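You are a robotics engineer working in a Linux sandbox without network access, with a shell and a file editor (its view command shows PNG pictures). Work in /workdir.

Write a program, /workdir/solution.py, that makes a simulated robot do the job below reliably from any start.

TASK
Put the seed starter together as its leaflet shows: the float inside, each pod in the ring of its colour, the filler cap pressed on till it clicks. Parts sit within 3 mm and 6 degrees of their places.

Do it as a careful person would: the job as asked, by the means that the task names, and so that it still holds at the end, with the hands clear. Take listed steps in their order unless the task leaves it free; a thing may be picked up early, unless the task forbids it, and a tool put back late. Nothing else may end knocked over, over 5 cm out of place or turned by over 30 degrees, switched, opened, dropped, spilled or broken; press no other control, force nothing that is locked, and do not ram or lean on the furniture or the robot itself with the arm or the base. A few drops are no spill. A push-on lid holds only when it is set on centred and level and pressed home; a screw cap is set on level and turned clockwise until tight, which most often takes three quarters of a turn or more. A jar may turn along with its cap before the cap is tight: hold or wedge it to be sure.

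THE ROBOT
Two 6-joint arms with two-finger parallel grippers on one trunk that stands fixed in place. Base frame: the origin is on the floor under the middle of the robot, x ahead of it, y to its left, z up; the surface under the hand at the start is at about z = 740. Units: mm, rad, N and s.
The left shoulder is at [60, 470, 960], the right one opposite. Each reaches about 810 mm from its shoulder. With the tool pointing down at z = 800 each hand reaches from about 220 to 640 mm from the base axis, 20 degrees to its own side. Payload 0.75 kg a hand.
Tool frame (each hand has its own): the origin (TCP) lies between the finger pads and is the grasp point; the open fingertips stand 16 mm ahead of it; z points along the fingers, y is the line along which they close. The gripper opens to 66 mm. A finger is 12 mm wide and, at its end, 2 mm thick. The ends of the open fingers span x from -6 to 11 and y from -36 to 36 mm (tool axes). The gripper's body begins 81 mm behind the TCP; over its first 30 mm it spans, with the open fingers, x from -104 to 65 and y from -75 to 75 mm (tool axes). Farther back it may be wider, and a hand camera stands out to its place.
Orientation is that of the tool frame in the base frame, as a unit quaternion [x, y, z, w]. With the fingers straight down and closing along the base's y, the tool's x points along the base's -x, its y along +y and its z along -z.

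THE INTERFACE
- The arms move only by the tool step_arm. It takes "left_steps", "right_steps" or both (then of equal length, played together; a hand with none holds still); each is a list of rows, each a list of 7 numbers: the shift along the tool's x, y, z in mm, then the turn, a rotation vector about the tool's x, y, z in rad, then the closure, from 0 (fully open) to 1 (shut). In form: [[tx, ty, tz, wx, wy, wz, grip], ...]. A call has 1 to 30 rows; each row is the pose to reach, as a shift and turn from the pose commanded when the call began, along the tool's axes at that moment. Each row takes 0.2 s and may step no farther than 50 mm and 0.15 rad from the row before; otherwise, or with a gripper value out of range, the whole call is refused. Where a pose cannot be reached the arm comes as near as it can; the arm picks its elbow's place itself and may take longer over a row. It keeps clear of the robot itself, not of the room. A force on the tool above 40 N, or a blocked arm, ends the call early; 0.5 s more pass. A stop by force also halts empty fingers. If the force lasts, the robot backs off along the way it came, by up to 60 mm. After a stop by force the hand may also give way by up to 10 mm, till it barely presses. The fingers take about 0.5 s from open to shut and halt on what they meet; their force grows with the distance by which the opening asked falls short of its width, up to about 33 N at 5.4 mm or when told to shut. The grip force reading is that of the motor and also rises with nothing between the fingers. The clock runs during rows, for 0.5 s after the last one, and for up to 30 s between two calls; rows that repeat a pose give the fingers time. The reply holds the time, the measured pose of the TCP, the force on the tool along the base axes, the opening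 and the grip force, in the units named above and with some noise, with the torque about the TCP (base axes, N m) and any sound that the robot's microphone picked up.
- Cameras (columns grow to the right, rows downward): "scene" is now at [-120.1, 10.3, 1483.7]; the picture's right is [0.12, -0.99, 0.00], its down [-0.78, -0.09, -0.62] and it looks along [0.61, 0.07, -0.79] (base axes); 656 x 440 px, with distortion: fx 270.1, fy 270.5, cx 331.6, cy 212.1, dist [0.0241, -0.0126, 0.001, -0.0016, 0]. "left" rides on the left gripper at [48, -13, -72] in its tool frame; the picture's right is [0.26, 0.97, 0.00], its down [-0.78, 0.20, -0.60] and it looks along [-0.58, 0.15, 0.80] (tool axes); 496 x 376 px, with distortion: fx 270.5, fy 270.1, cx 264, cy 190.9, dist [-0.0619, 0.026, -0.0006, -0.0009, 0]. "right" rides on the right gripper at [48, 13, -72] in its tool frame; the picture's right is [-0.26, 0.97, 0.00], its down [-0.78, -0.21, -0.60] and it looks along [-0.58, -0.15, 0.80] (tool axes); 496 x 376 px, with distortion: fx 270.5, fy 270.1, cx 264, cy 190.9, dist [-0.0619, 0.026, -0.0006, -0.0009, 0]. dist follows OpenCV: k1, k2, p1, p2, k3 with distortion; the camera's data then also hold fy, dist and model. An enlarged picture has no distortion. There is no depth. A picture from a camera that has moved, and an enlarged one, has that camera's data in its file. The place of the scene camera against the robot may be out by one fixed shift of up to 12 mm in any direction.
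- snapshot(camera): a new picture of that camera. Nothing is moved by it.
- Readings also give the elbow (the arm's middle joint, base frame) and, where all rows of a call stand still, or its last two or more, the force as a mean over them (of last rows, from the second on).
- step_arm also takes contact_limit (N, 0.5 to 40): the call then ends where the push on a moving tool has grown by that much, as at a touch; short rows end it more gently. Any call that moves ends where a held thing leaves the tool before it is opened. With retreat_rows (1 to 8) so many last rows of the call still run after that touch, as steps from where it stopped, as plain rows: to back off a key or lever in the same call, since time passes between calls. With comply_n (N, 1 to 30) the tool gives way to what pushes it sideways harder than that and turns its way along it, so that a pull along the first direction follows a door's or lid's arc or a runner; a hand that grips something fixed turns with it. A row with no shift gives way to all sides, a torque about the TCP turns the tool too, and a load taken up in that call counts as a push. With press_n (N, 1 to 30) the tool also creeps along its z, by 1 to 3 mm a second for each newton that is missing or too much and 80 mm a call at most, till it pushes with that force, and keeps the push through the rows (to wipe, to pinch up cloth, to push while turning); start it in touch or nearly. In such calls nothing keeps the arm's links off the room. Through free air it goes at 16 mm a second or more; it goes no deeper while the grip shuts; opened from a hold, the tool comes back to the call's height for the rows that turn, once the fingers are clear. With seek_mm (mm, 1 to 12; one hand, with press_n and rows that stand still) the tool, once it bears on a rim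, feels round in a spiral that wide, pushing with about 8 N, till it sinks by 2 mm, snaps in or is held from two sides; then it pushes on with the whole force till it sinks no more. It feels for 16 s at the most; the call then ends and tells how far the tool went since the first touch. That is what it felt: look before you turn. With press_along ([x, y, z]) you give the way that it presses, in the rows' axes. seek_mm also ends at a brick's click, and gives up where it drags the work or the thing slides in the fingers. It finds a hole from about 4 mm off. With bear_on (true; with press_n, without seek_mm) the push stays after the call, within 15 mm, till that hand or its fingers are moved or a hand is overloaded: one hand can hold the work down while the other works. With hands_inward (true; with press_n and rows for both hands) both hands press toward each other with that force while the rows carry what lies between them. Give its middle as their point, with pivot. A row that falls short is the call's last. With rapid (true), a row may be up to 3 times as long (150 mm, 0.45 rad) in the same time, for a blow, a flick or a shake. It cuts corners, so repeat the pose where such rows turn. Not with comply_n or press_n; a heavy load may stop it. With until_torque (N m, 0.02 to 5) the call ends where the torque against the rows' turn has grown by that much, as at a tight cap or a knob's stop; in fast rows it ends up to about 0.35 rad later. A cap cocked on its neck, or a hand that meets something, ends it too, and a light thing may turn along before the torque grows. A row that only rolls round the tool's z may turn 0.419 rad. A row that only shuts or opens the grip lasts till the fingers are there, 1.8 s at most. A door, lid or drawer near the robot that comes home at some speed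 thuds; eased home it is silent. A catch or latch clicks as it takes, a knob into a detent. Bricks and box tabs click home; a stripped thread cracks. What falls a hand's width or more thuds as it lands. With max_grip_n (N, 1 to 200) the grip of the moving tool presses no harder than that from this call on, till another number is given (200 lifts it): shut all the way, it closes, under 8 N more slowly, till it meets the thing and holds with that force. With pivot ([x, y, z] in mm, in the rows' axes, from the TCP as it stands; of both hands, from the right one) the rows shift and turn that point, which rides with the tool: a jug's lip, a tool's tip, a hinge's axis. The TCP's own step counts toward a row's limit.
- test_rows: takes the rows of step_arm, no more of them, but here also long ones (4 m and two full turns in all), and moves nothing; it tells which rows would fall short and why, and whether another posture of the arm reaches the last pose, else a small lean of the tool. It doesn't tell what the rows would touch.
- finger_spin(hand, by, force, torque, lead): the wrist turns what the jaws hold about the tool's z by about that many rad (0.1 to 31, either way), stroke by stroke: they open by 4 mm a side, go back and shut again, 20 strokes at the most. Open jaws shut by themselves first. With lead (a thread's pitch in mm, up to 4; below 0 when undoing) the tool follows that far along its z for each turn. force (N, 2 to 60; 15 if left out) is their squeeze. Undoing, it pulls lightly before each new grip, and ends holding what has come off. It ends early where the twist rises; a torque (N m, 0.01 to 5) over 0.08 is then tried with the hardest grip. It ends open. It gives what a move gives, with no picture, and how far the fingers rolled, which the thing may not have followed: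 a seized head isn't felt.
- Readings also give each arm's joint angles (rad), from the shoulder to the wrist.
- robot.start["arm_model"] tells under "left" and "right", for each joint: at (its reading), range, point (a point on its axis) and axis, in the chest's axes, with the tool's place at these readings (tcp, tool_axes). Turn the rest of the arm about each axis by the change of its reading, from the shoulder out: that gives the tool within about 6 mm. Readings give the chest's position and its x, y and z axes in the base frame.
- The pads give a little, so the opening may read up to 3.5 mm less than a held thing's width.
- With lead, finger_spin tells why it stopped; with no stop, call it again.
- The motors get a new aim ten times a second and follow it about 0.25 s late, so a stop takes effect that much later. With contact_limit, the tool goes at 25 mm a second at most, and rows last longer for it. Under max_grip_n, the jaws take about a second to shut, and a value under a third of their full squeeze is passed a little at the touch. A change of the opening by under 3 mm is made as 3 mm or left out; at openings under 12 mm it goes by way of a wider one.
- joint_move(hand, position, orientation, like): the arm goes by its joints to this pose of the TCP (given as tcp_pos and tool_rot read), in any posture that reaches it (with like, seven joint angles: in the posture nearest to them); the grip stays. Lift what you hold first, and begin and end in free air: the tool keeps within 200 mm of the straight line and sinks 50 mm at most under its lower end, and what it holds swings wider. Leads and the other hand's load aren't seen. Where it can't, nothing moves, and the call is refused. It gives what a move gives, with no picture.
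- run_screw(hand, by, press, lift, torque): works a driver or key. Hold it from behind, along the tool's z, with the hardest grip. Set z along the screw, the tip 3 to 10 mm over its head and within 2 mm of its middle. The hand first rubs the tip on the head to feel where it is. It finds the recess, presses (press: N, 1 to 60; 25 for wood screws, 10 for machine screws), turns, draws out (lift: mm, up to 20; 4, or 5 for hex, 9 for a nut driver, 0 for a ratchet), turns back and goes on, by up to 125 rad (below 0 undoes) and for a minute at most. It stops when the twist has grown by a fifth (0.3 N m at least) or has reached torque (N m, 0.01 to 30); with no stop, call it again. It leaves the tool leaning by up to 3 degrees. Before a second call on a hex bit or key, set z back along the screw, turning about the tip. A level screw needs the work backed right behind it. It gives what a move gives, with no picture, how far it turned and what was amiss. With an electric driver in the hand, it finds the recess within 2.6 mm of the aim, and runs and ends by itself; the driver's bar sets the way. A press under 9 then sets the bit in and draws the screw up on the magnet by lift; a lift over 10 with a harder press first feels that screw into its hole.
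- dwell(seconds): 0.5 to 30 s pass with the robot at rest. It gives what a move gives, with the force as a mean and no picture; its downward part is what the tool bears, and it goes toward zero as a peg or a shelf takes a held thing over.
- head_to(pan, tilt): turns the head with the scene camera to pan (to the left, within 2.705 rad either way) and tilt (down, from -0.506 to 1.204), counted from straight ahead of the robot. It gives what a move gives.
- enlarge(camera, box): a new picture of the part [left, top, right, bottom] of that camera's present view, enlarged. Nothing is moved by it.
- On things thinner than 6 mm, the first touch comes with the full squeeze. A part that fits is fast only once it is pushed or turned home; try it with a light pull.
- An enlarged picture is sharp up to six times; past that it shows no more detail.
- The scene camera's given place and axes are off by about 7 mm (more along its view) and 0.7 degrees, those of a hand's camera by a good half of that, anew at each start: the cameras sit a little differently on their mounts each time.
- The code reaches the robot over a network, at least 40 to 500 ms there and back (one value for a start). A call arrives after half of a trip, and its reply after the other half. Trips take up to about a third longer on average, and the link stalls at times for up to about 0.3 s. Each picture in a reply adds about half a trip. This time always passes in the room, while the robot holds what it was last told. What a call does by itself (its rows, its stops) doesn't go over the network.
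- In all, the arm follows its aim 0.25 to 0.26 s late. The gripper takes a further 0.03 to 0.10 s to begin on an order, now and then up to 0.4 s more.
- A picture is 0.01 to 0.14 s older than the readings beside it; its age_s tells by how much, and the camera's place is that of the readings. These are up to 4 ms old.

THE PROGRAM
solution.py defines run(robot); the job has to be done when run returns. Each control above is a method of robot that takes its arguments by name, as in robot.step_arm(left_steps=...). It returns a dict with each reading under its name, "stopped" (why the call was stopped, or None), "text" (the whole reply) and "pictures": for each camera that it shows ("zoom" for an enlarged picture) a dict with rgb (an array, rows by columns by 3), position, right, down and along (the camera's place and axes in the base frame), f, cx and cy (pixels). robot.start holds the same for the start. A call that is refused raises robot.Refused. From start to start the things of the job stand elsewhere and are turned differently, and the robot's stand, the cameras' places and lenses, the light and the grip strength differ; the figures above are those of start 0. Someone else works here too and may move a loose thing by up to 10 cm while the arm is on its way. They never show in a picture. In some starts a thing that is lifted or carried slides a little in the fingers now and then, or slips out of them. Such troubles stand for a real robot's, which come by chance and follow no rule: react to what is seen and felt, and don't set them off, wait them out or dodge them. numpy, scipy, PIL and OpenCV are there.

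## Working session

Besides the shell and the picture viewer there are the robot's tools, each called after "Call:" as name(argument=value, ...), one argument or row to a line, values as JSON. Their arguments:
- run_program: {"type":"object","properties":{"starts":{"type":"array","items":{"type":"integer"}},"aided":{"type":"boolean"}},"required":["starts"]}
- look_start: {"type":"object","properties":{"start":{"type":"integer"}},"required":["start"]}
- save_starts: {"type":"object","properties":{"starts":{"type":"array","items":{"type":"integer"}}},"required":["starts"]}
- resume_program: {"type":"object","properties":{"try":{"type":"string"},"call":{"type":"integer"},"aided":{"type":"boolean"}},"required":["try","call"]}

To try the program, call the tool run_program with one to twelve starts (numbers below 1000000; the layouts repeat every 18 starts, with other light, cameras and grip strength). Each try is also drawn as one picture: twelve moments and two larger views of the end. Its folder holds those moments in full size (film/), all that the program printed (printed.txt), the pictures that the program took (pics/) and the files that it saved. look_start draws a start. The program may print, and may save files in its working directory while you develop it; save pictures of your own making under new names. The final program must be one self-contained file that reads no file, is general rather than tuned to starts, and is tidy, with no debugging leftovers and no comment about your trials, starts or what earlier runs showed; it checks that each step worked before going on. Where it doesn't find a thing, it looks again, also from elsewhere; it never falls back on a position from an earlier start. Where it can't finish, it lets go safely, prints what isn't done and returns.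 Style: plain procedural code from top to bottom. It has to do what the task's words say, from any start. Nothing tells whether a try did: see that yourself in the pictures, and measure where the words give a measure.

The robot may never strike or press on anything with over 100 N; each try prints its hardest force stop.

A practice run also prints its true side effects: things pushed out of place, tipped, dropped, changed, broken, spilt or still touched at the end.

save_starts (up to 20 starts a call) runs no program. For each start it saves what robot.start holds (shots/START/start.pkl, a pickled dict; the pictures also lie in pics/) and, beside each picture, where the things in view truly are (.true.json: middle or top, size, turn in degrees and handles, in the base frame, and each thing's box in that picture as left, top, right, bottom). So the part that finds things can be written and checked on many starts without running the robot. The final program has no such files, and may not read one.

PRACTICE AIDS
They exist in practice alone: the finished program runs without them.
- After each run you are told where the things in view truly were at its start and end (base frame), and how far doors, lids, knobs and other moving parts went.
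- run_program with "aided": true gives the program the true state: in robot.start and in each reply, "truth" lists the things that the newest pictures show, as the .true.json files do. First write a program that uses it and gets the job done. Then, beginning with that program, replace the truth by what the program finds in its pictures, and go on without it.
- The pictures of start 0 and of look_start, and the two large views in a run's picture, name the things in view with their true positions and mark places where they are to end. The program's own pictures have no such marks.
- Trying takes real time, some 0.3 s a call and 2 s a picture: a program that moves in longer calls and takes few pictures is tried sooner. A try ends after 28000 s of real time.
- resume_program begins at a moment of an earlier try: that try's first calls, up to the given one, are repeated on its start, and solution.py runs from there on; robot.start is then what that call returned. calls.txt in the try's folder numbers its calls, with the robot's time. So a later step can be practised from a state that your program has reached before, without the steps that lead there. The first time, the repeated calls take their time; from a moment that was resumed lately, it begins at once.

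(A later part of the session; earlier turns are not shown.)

```bash
cd /workdir; cat src/00*.py src/10_geom.py src/20_arm.py
```

```text
import cv2
import numpy as np
from scipy.linalg import block_diag
from scipy.optimize import linear_sum_assignment
from scipy.spatial.transform import Rotation

# ---------------------------------------------------------------- poses (4 x 4 matrices, mm)

DEGREES = np.r_[1, 1, 1, [np.pi / 180] * 3]


def rot(vector):
    return Rotation.from_rotvec(vector).as_matrix()


def rotvec(R):
    return Rotation.from_matrix(R).as_rotvec()


def rx(a):
    c, s = np.cos(a), np.sin(a)
    return np.array([[1, 0, 0], [0, c, -s], [0, s, c]])


def ry(a):
    c, s = np.cos(a), np.sin(a)
    return np.array([[c, 0, s], [0, 1, 0], [-s, 0, c]])


def rz(a):
    c, s = np.cos(a), np.sin(a)
    return np.array([[c, -s, 0], [s, c, 0], [0, 0, 1]])


def pose(p=(0, 0, 0), R=None):
    T = np.eye(4)
    T[:3, 3] = p
    if R is not None:
        T[:3, :3] = R
    return T


def inv(T):
    return pose(-T[:3, :3].T @ T[:3, 3], T[:3, :3].T)


def apply(T, points):
    return np.asarray(points, float) @ T[:3, :3].T + T[:3, 3]


def shifted(T, shift):
    return pose(T[:3, 3] + shift, T[:3, :3])


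def nudged(T, step):
    """T moved by step = (shift, turn about its own origin), both along the outer axes."""
    return pose(T[:3, 3] + step[:3], rot(step[3:]) @ T[:3, :3])


def difference(A, B):
    """The step that takes B to A."""
    return np.r_[A[:3, 3] - B[:3, 3], rotvec(A[:3, :3] @ B[:3, :3].T)]


def yaw_of(T):
    return np.arctan2(T[1, 0] - T[0, 1], T[0, 0] + T[1, 1])


def lean_of(T):
    return np.arccos(np.clip(T[2, 2], -1, 1))


def unit(v):
    return v / (np.linalg.norm(v, axis=-1, keepdims=True) + 1e-12)


def norm(v):
    return float(np.linalg.norm(v))


# ---------------------------------------------------------------- the arms

HANDS = ("left", "right")
SHOULDER = {"left": np.array([60.0, 470, 960]), "right": np.array([60.0, -470, 960])}
UPPER_ARM, FOREARM, HAND = np.array([59.55, 0, 300]), 300.0, 199.7
WRIST_TO_TOOL = np.array([[0, 0, 1.0], [0, 1, 0], [-1, 0, 0]])
JOINT_LAG = np.array([[-2, 4, 2, -2, -5, -2], [3, 27, 18, 2, 6, 2]]) * 1e-3  # reading less command: rising, falling
JOINT_JUMP = np.array([2.5, 3, 3.5, 3, 3.5, 3]) * 1e-3  # how far a sticking joint lands from its aim
STIFFNESS = np.array([43, 80, 200, 10, 37, 10]) * 1e3  # N mm a radian
ARM = {}


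class Setback(Exception):
    """A step did not go as planned."""


def forward(hand, q):
    upper = rz(q[0]) @ ry(q[1])
    fore = upper @ ry(q[2] - np.pi / 2)
    wrist = fore @ rx(q[3]) @ ry(q[4]) @ rx(q[5])
    return pose(SHOULDER[hand] + upper @ UPPER_ARM + fore[:, 0] * FOREARM + wrist[:, 0] * HAND, wrist @ WRIST_TO_TOOL)


def backward(hand, T):
    """The joint angles for a tool pose as it would be read, and the wrist's distance from the shoulder."""
    wrist = T[:3, 3] - T[:3, 2] * HAND - SHOULDER[hand]
    upper, stretch = norm(UPPER_ARM), norm(wrist)
    d = np.clip(stretch, 100, upper + FOREARM - 1)
    waist, rise = np.arctan2(wrist[1], wrist[0]), np.arctan2(wrist[2], np.hypot(wrist[0], wrist[1]))
    shoulder = np.arctan2(UPPER_ARM[2], UPPER_ARM[0]) - rise \
        - np.arccos((upper ** 2 + d * d - FOREARM ** 2) / (2 * upper * d))
    pitch = np.arccos((FOREARM ** 2 + d * d - upper ** 2) / (2 * FOREARM * d)) - rise
    M = (rz(waist) @ ry(pitch)).T @ T[:3, :3] @ WRIST_TO_TOOL.T
    return np.array([waist, shoulder, pitch + np.pi / 2 - shoulder, np.arctan2(M[1, 0], -M[2, 0]),
                     np.arccos(np.clip(M[0, 0], -1, 1)), np.arctan2(M[0, 1], M[0, 2])]), stretch


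def true_pose(hand, read):
    return pose(read[:3, 3] + ARM[hand]["shift"], read[:3, :3] @ ARM[hand]["twist"])


def tool(hand):
    """Where the tool truly is, by its reading and the error that the cameras last showed."""
    return true_pose(hand, ARM[hand]["read"])


def correct(hand, T):
    """Takes T for the true pose of the tool as it stands."""
    arm = ARM[hand]
    arm["shift"], arm["twist"] = T[:3, 3] - arm["read"][:3, 3], arm["read"][:3, :3].T @ T[:3, :3]
    arm["seen at"] = arm["read"]
    if arm["held"]:
        arm["held"]["T"] = T @ arm["hold"]


def doubt(hand):
    """How sure the tool's pose is (3 x mm, 3 x degrees): the less, the farther it went since it was last seen."""
    step = difference(ARM[hand]["read"], ARM[hand]["seen at"])
    way = norm(step[:3]) + 300 * norm(step[3:])
    return np.repeat([min(0.8 + 0.03 * way, 7), min(0.3 + 0.008 * way, 2)], 3)


def effect_of_joints(hand, q, tip):
    """The step of a point of the tool for each radian of each joint."""
    here = forward(hand, q) @ pose(tip)
    return np.stack([difference(forward(hand, q + 1e-4 * e) @ pose(tip), here) / 1e-4 for e in np.eye(6)], axis=1)


def joints(hand, T):
    return backward(hand, pose(T[:3, 3] - ARM[hand]["shift"], T[:3, :3] @ ARM[hand]["twist"].T))


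def strain(hand, T):
    """How awkward a true tool pose is for the arm; from 1 on it is not used."""
    q, stretch = joints(hand, T)
    return max((stretch - 500) / 94, (0.6 - q[4]) / 0.42, (q[4] - 1.6) / 0.45, (0.25 - q[1]) / 0.23,
               (q[2] - 2.3) / 0.6, (abs(q[3]) - 0.4) / 1.0, (abs(q[5]) - 1.5) / 1.3, (abs(q[0]) - 1.3) / 0.4, 0)


def take_in(reply):
    for hand in HANDS:
        arm = ARM[hand]
        q = np.array(reply[hand + "_joint angles"])[[0, 1, 3, 4, 5, 6]]
        arm["q"] = q * ([-1, 1, 1, -1, 1, -1] if hand == "left" else 1)
        arm["read"] = pose(reply[hand + "_tcp_pos"], forward(hand, arm["q"])[:3, :3])
        arm["gap"] = reply[hand + "_finger_gap"]
        arm["force"] = np.array(reply[hand + "_contact_force"])
        if arm["held"]:
            arm["held"]["T"] = tool(hand) @ arm["hold"]
    return reply


def take_command(robot, hand, reply):
    """Makes the commanded pose known: it becomes the one that the reply reads."""
    take_in(reply)
    ARM[hand]["command"] = ARM[hand]["read"]
    ARM[hand]["grip"] = float(np.clip(1 - ARM[hand]["gap"] / 66, 0, 1))
    return take_in(robot.joint_move(hand=hand, position=reply[hand + "_tcp_pos"],
                                    orientation=reply[hand + "_tool_rot"], like=reply[hand + "_joint angles"]))


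def play(robot, hand, commands, **options):
    """Sends commanded poses as rows. Gives the reason of a stop that the options allow for, or None."""
    arm = ARM[hand]
    poses = [arm["command"]]
    for T in commands:
        start, step = poses[-1], difference(T, poses[-1])
        count = int(max(norm(step[:3]) / 48, norm(step[3:]) / 0.14)) + 1
        poses += [nudged(start, step * (k + 1) / count) for k in range(count)]
    arm["heard"] = ""
    for first in range(1, len(poses), 30):
        chunk = [inv(arm["command"]) @ T for T in poses[first:first + 30]]
        rows = [[*map(float, T[:3, 3]), *map(float, rotvec(T[:3, :3])), arm["grip"]] for T in chunk]
        reply = take_in(robot.step_arm(**{hand + "_steps": rows}, **options))
        arm["heard"] += reply["text"]
        arm["command"] = arm["read"] if reply["stopped"] else poses[first:first + 30][-1]
        if reply["stopped"] and not options:
            raise Setback(f"the {hand} arm was stopped: {reply['stopped']}")
        if reply["stopped"]:
            return reply["stopped"]
    return None


def follow(robot, hand, path, push=None, tip=(0, 0, 0)):
    """Goes through joint angles, commanding each joint ahead by what its friction will hold it back.
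    With push, the joints are also wound up so that the point tip of the tool presses down with that force."""
    arm = ARM[hand]
    last, lag = arm["q"], arm["q"] - backward(hand, arm["command"])[0]
    lag = np.clip(lag, arm["lag"][0] - 0.005, arm["lag"][1] + 0.005)
    commands, run = [], np.zeros(6)
    for q, force in zip(path, np.broadcast_to(push or 0 if np.ndim(push) == 0 else push, len(path))):
        move = q - last
        lag += np.clip(np.where(move > 0, *arm["lag"]) - lag, -6 * np.abs(move), 6 * np.abs(move))
        run = np.where(run * move >= 0, run, 0) + move
        wound = effect_of_joints(hand, q, tip)[2] * force / STIFFNESS if force else 0
        commands.append(forward(hand, q - lag - wound))
        last = q
    play(robot, hand, commands)
    if push is None:
        miss = np.clip(arm["q"] - last, -0.01, 0.01)
        arm["lag"] += 0.25 * miss * np.array([run > 0.015, run < -0.015])


def eased(count):
    s = np.arange(1, count + 1) / count
    return 0.35 * s + 0.65 * s * s * (3 - 2 * s)


def glide(robot, hand, goal, pace=20.0, **options):
    """Takes the tool straight to a true pose, by about pace mm a row."""
    start = tool(hand)
    step = difference(goal, start)
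    count = int(max(norm(step[:3]), 300 * norm(step[3:])) / pace) + 2
    follow(robot, hand, [joints(hand, nudged(start, step * s))[0] for s in eased(count)], **options)


def settle(robot, hand, goal, tip, leeway, tries=8):
    """Brings the point tip of the tool to within leeway (3 x mm, 3 x degrees) of its place in the goal pose.
    The joints move in small jumps, so each try moves only those of them that promise the best result."""
    arm = ARM[hand]
    scale = np.array(leeway, float) * DEGREES
    for attempt in range(tries + 1):
        miss = difference(goal @ pose(tip), tool(hand) @ pose(tip)) / scale
        note("  settle", miss * scale / DEGREES)  #D
        if max(norm(miss[:2]), *np.abs(miss[2:])) < 1 or attempt == tries:
            return attempt < tries
        effect = effect_of_joints(hand, arm["q"], tip) / scale[:, None]
        options = []
        for subset in range(1, 64):
            used = (subset >> np.arange(6)) & 1
            A = effect * used
            move = np.linalg.solve(A.T @ A + np.eye(6) * 100, A.T @ miss)
            options.append((np.sum((miss - A @ move) ** 2) + np.sum((A * JOINT_JUMP) ** 2), subset, move))
        move = min(options)[2]
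        command = backward(hand, arm["command"])[0]
        slack = (arm["q"] - command - np.where(move > 0, *arm["lag"])) * np.sign(move)
        command += move + np.sign(move) * np.maximum(slack, 0) * (np.abs(move) > 5e-4)
        before = arm["q"], backward(hand, arm["command"])[0]  #D
        play(robot, hand, [forward(hand, command)])
        DEV.setdefault("moves", []).append((hand, *before, move, command, arm["q"], arm["lag"].copy()))  #D


def set_jaws(robot, hand, gap, force=200):
    """Opens the jaws to gap, or with gap 0 shuts them with that force."""
    ARM[hand]["grip"] = float(np.clip(1 - gap / 66, 0, 1))
    return play(robot, hand, [ARM[hand]["command"]] * (1 if gap else 3), max_grip_n=force)
cat: 'src/00*.py': No such file or directory
```

```bash
cd /workdir; cat src/30_vision.py src/40_parts.py
```

```text
# ---------------------------------------------------------------- solids and their visible edges


def solid(profile, at=(0, 0, 0), core=(0, 0), rim=None, lines=None, axes=None, hides=True):
    """A profile [(r, z), ...], material on its left, swept round a rectangle of half sizes core.

    rim is the colour by which its outline is known; lines gives {corner: (colour, side)} for edges
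    within the outline, where side is 1 if that colour lies before the corner and -1 if after it."""
    profile = np.array(profile, float)
    low, size = profile[:, 1].min(), np.array([profile[:, 0].max(), np.ptp(profile[:, 1])])
    section = np.zeros((int(size[1] * 4) + 1, int(size[0] * 4) + 1), np.uint8)
    cv2.fillPoly(section, [np.round((profile - (0, low)) * 4).astype(np.int32)], 1)
    return dict(profile=profile, frame=pose(at, axes), core=np.array(core, float), rim=rim, lines=lines or {},
                hides=hides, section=section, low=low,
                box=np.array([[*(-size[0] - np.array(core)), low], [*(size[0] + np.array(core)), low + size[1]]]))


def wire(start, end, out, colour):
    """A single straight edge, with colour on the side away from out."""
    ends = np.array([start, end], float)
    return dict(ends=ends, out=np.array(out, float), colour=colour, frame=pose(), hides=False,
                box=np.sort(ends, axis=0))


def inside(part, points):
    """Which of the points (in the solid's frame) lie in its material."""
    r = np.hypot(*np.maximum(np.abs(points[:, :2]) - part["core"], 0).T)
    column, row = np.round(r * 4).astype(int), np.round((points[:, 2] - part["low"]) * 4).astype(int)
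    near = (row >= 0) & (row < part["section"].shape[0]) & (column < part["section"].shape[1])
    near[near] = part["section"][row[near], column[near]] > 0
    return near


def outline(core, radius, spacing):
    """Points round a core rectangle, with their outward directions."""
    count = max(2, int(np.ceil(radius * np.pi / 2 / spacing)))
    bases, directions = [], []
    corners = core * np.array([[1, 1], [-1, 1], [-1, -1], [1, -1], [1, 1]])
    for k in range(4):
        turn = (k + (np.arange(count) + 0.5) / count) * np.pi / 2
        length = int(round(norm(corners[k + 1] - corners[k]) / spacing))
        along = (np.arange(length)[:, None] + 0.5) / max(length, 1)
        bases += [np.tile(corners[k], (count, 1)), corners[k] + along * (corners[k + 1] - corners[k])]
        turn = np.r_[turn, np.full(length, (k + 1) * np.pi / 2)]
        directions.append(np.c_[np.cos(turn), np.sin(turn)])
    return np.vstack(bases), np.vstack(directions)


def solid_edges(part, eye, spacing):
    """The edges of a solid as seen from eye: a list of (points, tangents, outward ways, colour, is outline)."""
    if "ends" in part:
        start, end = part["ends"]
        count = int(norm(end - start) / spacing) + 1
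        return [(start + (np.arange(count)[:, None] + 0.5) / count * (end - start),
                 np.tile(unit(end - start), (count, 1)), np.tile(part["out"], (count, 1)), part["colour"], False)]
    profile, found = part["profile"], []
    step = unit(np.diff(profile, axis=0))
    normal = np.c_[step[:, 1], -step[:, 0]]
    for i in range(len(profile)):
        line = part["lines"].get(i)
        if profile[i, 0] + part["core"].max() < 1 or not (line or part["rim"]):
            continue
        before, after = max(i - 1, 0), min(i, len(step) - 1)
        base, way = outline(part["core"], profile[i, 0], spacing)
        points = np.c_[base + way * profile[i, 0], np.full(len(way), profile[i, 1])]
        tangents = np.c_[-way[:, 1], way[:, 0], np.zeros(len(way))]
        faces = [np.c_[way * normal[k, 0], np.full(len(way), normal[k, 1])] for k in (before, after)]
        seen = [np.sum(face * unit(eye - points), axis=1) for face in faces]
        if part["rim"] and step[before, 0] * step[after, 1] - step[before, 1] * step[after, 0] > 0:
            keep = seen[0] * seen[1] < 0
            found.append((points[keep], tangents[keep], (faces[0] + faces[1])[keep], part["rim"], True))
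        if line:
            keep = (seen[0] > 0.03) & (seen[1] > 0.03) if line[0] == "any" or before == after \
                else seen[0 if line[1] > 0 else 1] > 0.03
            k = before if line[1] > 0 else after
            out = np.c_[way * step[k, 0], np.full(len(way), step[k, 1])] * line[1]
            found.append((points[keep], tangents[keep], out[keep], line[0], False))
    for k in range(len(step) if part["rim"] else 0):
        if normal[k, 0] < 0.2:
            continue
        length = norm(profile[k + 1] - profile[k])
        count = int(round(length / spacing))
        run = profile[k] + (np.arange(count)[:, None] + 0.5) / max(count, 1) * (profile[k + 1] - profile[k])
        for corner in np.unique(part["core"] * np.array([[1, 1], [-1, 1], [-1, -1], [1, -1]]) + 0.0, axis=0):
            to_eye = eye[:2] - corner
            c = (profile[k, 0] - normal[k, 1] * (eye[2] - profile[k, 1]) / normal[k, 0]) / (norm(to_eye) + 1e-9)
            for turn in (np.arctan2(to_eye[1], to_eye[0]) + np.array([-1, 1]) * np.arccos(c)) if abs(c) < 1 else []:
                way = np.array([np.cos(turn), np.sin(turn)])
                if count and np.all(way * corner >= 0):
                    found.append((np.c_[corner + run[:, :1] * way, run[:, 1]],
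                                  np.tile(np.r_[way * step[k, 0], step[k, 1]], (count, 1)),
                                  np.tile(np.r_[way * normal[k, 0], normal[k, 1]], (count, 1)), part["rim"], True))
    return found


def crossed(points, ways, things):
    """Which rays from the points, along the ways given with their lengths, pass through the things."""
    lengths, ways = np.linalg.norm(ways, axis=1), unit(ways)
    blocked = np.zeros(len(points), bool)
    for shape, T in things if len(points) else []:
        for part in [part for part in shape if part["hides"]]:
            back = inv(T @ part["frame"])
            start, way = apply(back, points), ways @ back[:3, :3].T
            ends = (part["box"][:, None] - start) / np.where(np.abs(way) < 1e-9, 1e-9, way)
            first = np.maximum(ends.min(axis=0).max(axis=1), 3.5)
            last = np.minimum(ends.max(axis=0).min(axis=1), lengths)
            hit = np.flatnonzero((last > first) & ~blocked)
            if len(hit):
                count = int(min((last - first)[hit].max() / 1.2, 150)) + 2
                t = first[hit, None] + (last - first)[hit, None] * np.linspace(0, 1, count)
                probes = start[hit, None] + t[..., None] * way[hit, None]
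                depth = inside(part, probes.reshape(-1, 3)).reshape(len(hit), count)
                blocked[hit] = depth.any(axis=1)
    return blocked


# ---------------------------------------------------------------- pictures

GAMMA = 1.6


def make_view(picture):
    """A picture with its camera's pose as given."""
    u, _, v = np.linalg.svd(np.array([picture["right"], picture["down"], picture["along"]], float).T)
    return dict(image=cv2.GaussianBlur(picture["rgb"].astype(np.float32), (0, 0), 0.7),
                T=pose(picture["position"], u @ v), f=np.array([picture["f"], picture.get("fy", picture["f"])]),
                centre=np.array([picture["cx"], picture["cy"]]), dist=picture.get("dist", [0] * 5), cover=None)


def to_pixels(view, points):
    """Pixels of points given in the camera's frame."""
    x, y = (points[..., :2] / np.maximum(points[..., 2:], 1)).T
    k1, k2, p1, p2 = view["dist"][:4]
    r = np.minimum(x * x + y * y, 2.5)
    gain = 1 + k1 * r + k2 * r * r
    return np.array([x * gain + 2 * p1 * x * y + p2 * (r + 2 * x * x),
                     y * gain + 2 * p2 * x * y + p1 * (r + 2 * y * y)]).T * view["f"] + view["centre"]


def project(view, points):
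    return to_pixels(view, apply(inv(view["T"]), points))


def on_plane(view, pixel, z):
    """Where the ray through a pixel meets the level z."""
    target = np.r_[(np.asarray(pixel) - view["centre"]) / view["f"], 1] * 100
    ray = target.copy()
    for _ in range(4):
        ray[:2] -= (to_pixels(view, ray) - pixel) / view["f"] * 100
    ray = view["T"][:3, :3] @ ray
    return view["T"][:3, 3] + ray * (z - view["T"][2, 3]) / ray[2]


def sample(image, pixels):
    flat = pixels.reshape(len(pixels), -1, 2).astype(np.float32)
    got = cv2.remap(image, flat[..., 0], flat[..., 1], cv2.INTER_LINEAR, borderMode=cv2.BORDER_REPLICATE)
    return got.reshape(pixels.shape[:-1] + image.shape[2:])


def likeness(rgb, colour):
    """How much pixels look like a colour; a clear edge is a step of about 1."""
    r, g, b = np.moveaxis(rgb, -1, 0) / (rgb.max(axis=-1) + 15)
    if colour == "red":
        value = (r - g - 1.3 * np.abs(g - b)) / 0.45
    elif colour == "yellow":
        value = (g - b - 1.1 * np.maximum(r - g, 1.5 * (g - r)) - 0.05) / 0.22
    elif colour == "blue":
        value = (b - np.maximum(g, r) - 0.02) / 0.18
    elif colour == "teal":
        value = (np.minimum(g, b) - r - 1.5 * np.maximum(b - g, 0) - 0.03) / 0.3
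    elif colour == "orange":
        value = np.minimum((r - g - 0.2) / 0.22, (g - b - 0.04) / 0.1)
    elif colour == "pale":
        return np.minimum(g - r, 0.05) / 0.3 + np.log(rgb[..., 1] + 15) / 1.5
    else:
        value = np.log(rgb.mean(axis=-1) + 15) / 0.7
        return value if colour == "light" else -value
    return np.clip(value, 0, 1)


def edges_in_view(view, group, T, others=(), pitch=4.0):
    """The unhidden edge points of a group [(shape, pose), ...] that stands at T, in the group's frame, with
    their tangents, outward ways and colours."""
    eye, to_camera = apply(inv(T), view["T"][:3, 3]), inv(view["T"]) @ T
    height, width = view["image"].shape[:2]
    found = [(np.zeros((0, 3)),) * 3 + (np.zeros(0, "U8"),)]
    for shape, place in group:
        for part in shape:
            frame = place @ part["frame"]
            middle = apply(to_camera @ frame, part["box"].mean(axis=0))
            size = norm(np.ptp(part["box"], axis=0)) / 2
            off = np.abs(to_pixels(view, middle) - (width / 2, height / 2)) - (width / 2, height / 2)
            if middle[2] < -size or (middle[2] > size and off.max() > 1.5 * size * view["f"][0] / (middle[2] - size)):
                continue
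            spacing = pitch * max(norm(middle), 50) / view["f"][0]
            pieces = [(apply(frame, points), tangents @ frame[:3, :3].T, outs @ frame[:3, :3].T,
                       np.full(len(points), colour, "U8"), np.full(len(points), is_rim and colour != "any"))
                      for points, tangents, outs, colour, is_rim in solid_edges(part, apply(inv(frame), eye), spacing)]
            if pieces:
                points, tangents, outs, colours, rims = [np.concatenate(column) for column in zip(*pieces)]
                beside = (points + 0.6 * unit(outs))[rims]
                rims[rims] = crossed(beside, beside - eye, [(shape, place)])
                found.append((points[~rims], tangents[~rims], outs[~rims], colours[~rims]))
    points, tangents, outs, colours = [np.concatenate(column) for column in zip(*found)]
    local = apply(to_camera, points)
    pixels = to_pixels(view, local)
    keep = (local[:, 2] > 20) & np.all((pixels > 4) & (pixels < (width - 5, height - 5)), axis=1)
    if view["cover"] is not None:
        keep[keep] = view["cover"][pixels[keep, 1].astype(int), pixels[keep, 0].astype(int)] == 0
    beside = (points + 0.6 * unit(outs))[keep]
    keep[keep] = ~crossed(beside, eye - beside, [*group, *[(shape, inv(T) @ place) for shape, place in others]])
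    return points[keep], tangents[keep], outs[keep], colours[keep]


def edge_pixels(view, T, edges):
    """Pixels and outward picture normals of edge points."""
    points, tangents, outs, _ = edges
    relative = inv(view["T"]) @ T
    pixels, ahead, out = [to_pixels(view, apply(relative, points + d)) for d in (0, 0.2 * tangents, 0.2 * outs)]
    normals = unit(ahead - pixels)[:, ::-1] * (1, -1)
    return pixels, normals * np.where(np.sum(normals * (out - pixels), axis=1) < 0, -1, 1)[:, None]


def contrast(inner, outer, colours):
    """How much the colours on two sides look like the expected edge, from 0 to 1."""
    change = np.linalg.norm(inner - outer, axis=-1) / (0.2 * (inner + outer).mean(axis=-1) + 12)
    strength = change / (change + 0.6)
    for colour in set(colours) - {"any"}:
        pick = colours == colour
        drop = likeness(inner[pick], colour) - likeness(outer[pick], colour)
        strength[pick] *= np.clip(drop * 3, 0, 1)
    return strength


def best_shift(view, T, edges, reach):
    """The shift in the picture, up to reach pixels, that lays the edges best on what is seen."""
    pick = np.unique(np.linspace(0, len(edges[0]) - 1, 160).astype(int))
    edges = [column[pick] for column in edges]
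    pixels, normals = edge_pixels(view, T, edges)
    best = np.zeros(2)
    while True:
        pace = max(reach / 12, 1.0)
        grid = np.arange(-reach, reach + 0.01, pace)
        shifts = best + np.stack(np.meshgrid(grid, grid), axis=-1).reshape(-1, 2)
        image = cv2.GaussianBlur(view["image"], (0, 0), pace / 2) if pace > 1.5 else view["image"]
        places, side = pixels[:, None] + shifts, normals[:, None] * max(1.3, 0.8 * pace)
        score = contrast(sample(image, places - side), sample(image, places + side), edges[3]).mean(axis=0)
        best = shifts[np.argmax(score * (1 - 0.1 * np.sum((shifts - best) ** 2, axis=1) / reach ** 2))]
        if pace <= 2:
            return best
        reach = 1.5 * pace


def match_edges(view, pixels, normals, colours, spread):
    """For each edge point the offset along its normal to the likeliest seen edge, and that edge's strength."""
    steps = np.arange(-np.ceil(2.5 * spread) - 3, np.ceil(2.5 * spread) + 3.1, 0.5)
    along = normals[:, ::-1] * (1, -1)
    line = pixels[:, None] + steps[:, None] * normals[:, None]
    rgb = sum(sample(view["image"], line + k * along[:, None]) for k in (-1.3, 0, 1.3)) / 3
    linear = (rgb / 255) ** GAMMA
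    slope = np.linalg.norm(linear[:, 2:] - linear[:, :-2], axis=-1)
    left, middle, right = slope[:, 1:-3], slope[:, 2:-2], slope[:, 3:-1]
    strength = contrast(rgb[:, :-6], rgb[:, 6:], colours) * ((middle >= left) & (middle > right))
    offsets = steps[3:-3] + 0.25 * (right - left) / np.maximum(2 * middle - left - right, 1e-6)
    best = np.arange(len(pixels)), np.argmax(strength * np.exp(-0.5 * (steps[3:-3] / (1.5 * spread)) ** 2), axis=1)
    return np.clip(offsets[best], steps[0], steps[-1]), strength[best]


def edge_terms(view, T, edges, spread):
    """Offsets of the seen edges, their strength, and how a step of the thing's pose moves them."""
    pixels, normals = edge_pixels(view, T, edges)
    offsets, strength = match_edges(view, pixels, normals, edges[3], spread)
    world = apply(T, edges[0])
    slope = np.stack([np.sum((project(view, world + 0.1 * e) - pixels) * normals, axis=1) / 0.1 for e in np.eye(3)], 1)
    return offsets, strength, np.c_[slope, np.cross(world - T[:3, 3], slope)]


def belief_of(sigma, frame, centre):
    """The weight of a step about centre, for a pose that is sure to sigma (3 x mm, 3 x degrees) in a frame."""
    effect = np.eye(6)
    effect[:3, 3:] = np.cross(np.eye(3), frame[:3, 3] - centre[:3, 3]).T
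    effect = np.kron(np.eye(2), frame[:3, :3].T) @ effect / (np.array(sigma, float) * DEGREES)[:, None]
    return effect.T @ effect


def adjust(sights, centre, beliefs, steps, spreads):
    """Finds the steps about centre, one for each belief, that lay all sights on their edges at once.

    A sight is (view, group in centre's frame, things in the way, sign of each step for that group).
    Gives the steps, their joint weight, and for each sight the share and count of agreeing edge points."""
    belief = sure = block_diag(*beliefs)
    steps = np.array(steps, float)
    for turn, spread in enumerate(spreads):
        poses = [nudged(centre, np.dot(signs, steps)) for *_, signs in sights]
        if turn in (0, 2):
            edges = [edges_in_view(view, group, T, others) for (view, group, others, _), T in zip(sights, poses)]
        terms = []
        for (view, *_, signs), T, seen in zip(sights, poses, edges):
            offsets, strength, moves = edge_terms(view, T, seen, spread) if len(seen[0]) > 3 else \
                (np.zeros(0), np.zeros(0), np.zeros((0, 6)))
            terms.append((offsets, strength, np.kron(signs, moves)))
        offsets, strength, moves = [np.concatenate(column) for column in zip(*terms)]
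        trust = np.concatenate([np.full(len(term[0]), 2.0 * 60 / max(len(term[0]), 60)) for term in terms])
        step = np.zeros(steps.size)
        for _ in range(4):
            w = trust * np.minimum(strength / 0.4, 1) ** 2 / (1 + ((offsets - moves @ step) / (0.8 * spread)) ** 2) ** 2
            sure = moves.T @ (moves * w[:, None]) + belief
            step = np.linalg.solve(sure, moves.T @ (w * offsets) - belief @ steps.ravel())
        steps += step.reshape(-1, 6)
    scores = []
    for offsets, strength, moves in terms:
        agree = (np.abs(offsets - moves @ step) < 1.2 * spread) * np.minimum(2 * (strength / 0.4) ** 2, 1)
        total = max(len(agree), 1)
        scores.append(dict(share=agree.sum() / total, count=int(agree.sum()), strength=agree @ strength / total,
                           visible=len(agree)))
    return steps, sure, scores


def fit(view, group, T, sigma, others=(), search=0.0, spreads=(4, 2.5, 1.5, 1, 1)):
    """Lays a group on its edges in a view. sigma (3 x mm, 3 x degrees) is how sure its pose is beforehand,
    search how far off (mm) it may be. Gives the pose, and the share and count of agreeing edge points."""
    belief, step = belief_of(sigma, pose(T[:3, 3]), T), np.zeros(6)
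    edges = edges_in_view(view, group, T, others) if search else [()]
    if len(edges[0]) > 11:
        world = apply(T, edges[0])
        shift = best_shift(view, T, edges, search * view["f"][0] / norm(world.mean(axis=0) - view["T"][:3, 3]))
        pixels = project(view, world)
        moves = np.stack([(project(view, apply(nudged(T, 1e-3 * e), edges[0])) - pixels).ravel() * 1e3
                          for e in np.eye(6)], axis=1) / np.sqrt(len(pixels))
        wanted = np.tile(shift, len(pixels)) / np.sqrt(len(pixels))
        step = np.linalg.solve(moves.T @ moves + belief, moves.T @ wanted)
    steps, sure, scores = adjust([(view, group, others, [1])], T, [belief], [step], spreads)
    return dict(scores[0], T=nudged(T, steps[0]), sure=sure)



# ---------------------------------------------------------------- the parts (origin under the middle, x to the back)

TABLE = 740.0
COLOURS = ("red", "yellow", "blue")
RINGS = [(x, y) for x in (42, -42) for y in (103, 37, -29)]
TRAY_HOLES = [(x, y) for x in (34, -34) for y in (95, 27, -41)]


def block(x, half, z, corner, bevel, rim=None, lines=None, hides=True):
    """A box with rounded upright corners and bevelled edges."""
    profile = [(0, z[0]), (corner - bevel, z[0]), (corner, z[0] + bevel), (corner, z[1] - bevel),
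               (corner - bevel, z[1]), (0, z[1])]
    return solid(profile, (x, 0, 0), (half[0] - corner, half[1] - corner), rim, lines, hides=hides)


def dark_patch(x, half, z):
    return solid([(0.2, z), (0.01, z)], (x, 0, 0.05), half, lines={1: ("light", 1)}, hides=False)


def shape_of(kind, colour=None):
    if kind == "tank":
        wall = [(0, 0), (8.5, 0), (8.5, 84.5), (8, 85), (5.5, 85), (5.5, 4), (0, 4)]
        ledge = [(0, 70), (0.1, 70), (0.1, 75.3), (0, 75.3)]
        guide = [(15.2, 4), (19.6, 4), (19.6, 23.6), (15.2, 23.6), (15.2, 4)]
        return [solid(wall, core=(76.5, 136.5), lines={3: ("light", -1), 4: ("light", 1)}),
                *[solid(ledge, (x, 0, 0), (2.9, 132), lines={2: ("light", -1)}) for x in (-79, 79)],
                solid(guide, (40, -100, 0), lines={2: ("light", -1), 3: ("light", 1)}),
                block(104, (19.5, 23.5), (0, 74.5), 3, 0.5, lines={4: ("light", -1)}),
                dark_patch(104, (8.7, 11.5), 74.5)]
    if kind == "deck":
        rings = [solid([(26.4, 6), (21.4, 6)], (x, y, 0.25), lines={0: (c, -1), 1: (c, 1)}, hides=False)
                 for (x, y), c in zip(RINGS, colour or ["light"] * 6)]
        return [block(0, (80, 140), (0, 6), 6, 0.6, "dark"), block(0, (6, 25), (6, 28), 2, 1),
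                solid([(12, 6), (16, 6), (16, 18), (12, 18), (12, 6)], (-38, -100, 0))] + rings
    if kind == "lamp":
        return [block(0, (25.2, 120), (0, 21), 5.5, 1.8, "light"), block(55, (40, 14), (2.5, 21), 5.5, 1.8, "light"),
                block(104, (18.2, 18.4), (0, 26), 5.5, 1.8, "light"), dark_patch(0, (6.1, 100.3), 21),
                dark_patch(104, (5.3, 8.2), 26)]
    if kind == "tray":
        return [block(0, (60.3, 130.3), (0, 24), 10, 0.8, lines={4: ("any", -1)})]
    if kind == "post":
        return [block(0, (8, 11), (0, 182), 0.3, 0.1, "any"),
                solid([(0, 182), (1.5, 182), (1.5, 203.5), (0.05, 206), (0, 206)], core=(3.5, 6.5), rim="any")]
    if kind == "pod":
        return [solid([(0, 0), (14, 0), (18.4, 46), (22, 46), (22, 59), (17.8, 59), (17.8, 64.6), (16.4, 66),
                       (14.8, 66), (0, 66)], rim=colour, lines={8: (colour, 1)})]
    if kind == "dome":
        return [solid([(0, 0), (21.5, 0), (21.5, 19), (18.5, 19), (14, 28.5), (0, 28.5)], rim="pale")]
    if kind == "cap":
        return [solid([(0, 0), (20.5, 0), (20.5, 13), (18.5, 15), (0, 15)], rim="teal")]
    return [solid([(0, 0), (12.5, 0), (14, 1.5), (14, 25), (12.8, 26.5), (6, 26.5), (6, 94), (3, 100), (0, 100)],
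                  rim="orange")]


# Rough bodies for keeping clear: (x, y, half length in x, in y, corner radius, bottom, top).
BULK = {
    "tank": [(0, 0, 85, 145, 8, 0, 24), (104, 0, 20, 24, 3, 0, 75), *[(x, 0, 3, 145, 0, 24, 85) for x in (-82, 82)],
             *[(0, y, 85, 3, 0, 24, 85) for y in (-142, 142)]],
    "deck": [(0, 0, 80, 140, 6, 0, 6), (0, 0, 6, 25, 2, 6, 28), (-38, -100, 16, 16, 16, 6, 18)],
    "lamp": [(0, 0, 25, 120, 5, 0, 21), (55, 0, 40, 14, 5, 2, 21), (104, 0, 18, 18, 5, 0, 26)],
    "tray": [(0, 0, 60, 130, 10, 0, 24)],
    "post": [(0, 0, 8, 11, 0, 0, 206)],
    "pod": [(0, 0, 17, 17, 17, 0, 46), (0, 0, 22, 22, 22, 46, 59), (0, 0, 17, 17, 17, 59, 77)],
    "dome": [(0, 0, 21.5, 21.5, 21.5, 0, 20), (0, 0, 17, 17, 17, 20, 31)],
    "cap": [(0, 0, 20.5, 20.5, 20.5, 0, 15)],
    "float": [(0, 0, 14, 14, 14, 0, 27), (0, 0, 6, 6, 6, 27, 100)],
}


def finger_edges(gap):
    """The edges of both fingers that their camera sees, in the tool's frame."""
    edges = []
    for side in (-1, 1):
        front, back, root, knuckle = np.array([(9.3, 0.5, 17.7), (-0.85, 0, 17.1), (-20.2, 5.3, -36.6),
                                               (17.5, 18.9, -24.5)]) * (1, side, 1) + (0, side * gap / 2, 0)
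        edges += [wire(front, back, (0, -side, 1), "dark"), wire(back, root, (-1, -side, 0), "dark"),
                  wire(front, knuckle, (1, side, 1), "dark")]
    return edges


def gripper_pieces(gap):
    """Corners of the convex pieces of a gripper in the tool's frame: two fingers, then the body."""
    finger = np.array([(10, 0, 17.7), (-1.5, 0, 17.7), (10, 2.5, 16), (-1.5, 2.5, 16), (-25, 6, -50), (-22, 26, -50),
                       (20, 24, -35), (15, 6, -37), (24, 26, -47), (24, 7, -56), (24, 28, -56)], float)
    fingers = [finger * (1, side, 1) + (0, side * gap / 2, 0) for side in (-1, 1)]
    box = np.array([(x, y, z) for x in (0, 1) for y in (0, 1) for z in (0, 1)])
    return fingers + [low + box * np.subtract(high, low) for low, high in
                      [((-28, -gap / 2 - 30, -85), (28, gap / 2 + 30, -50)), ((-104, -75, -111), (65, 75, -81)),
                       ((30, -28, -100), (68, 28, -64)), ((-45, -45, -230), (45, 45, -111))]]
```

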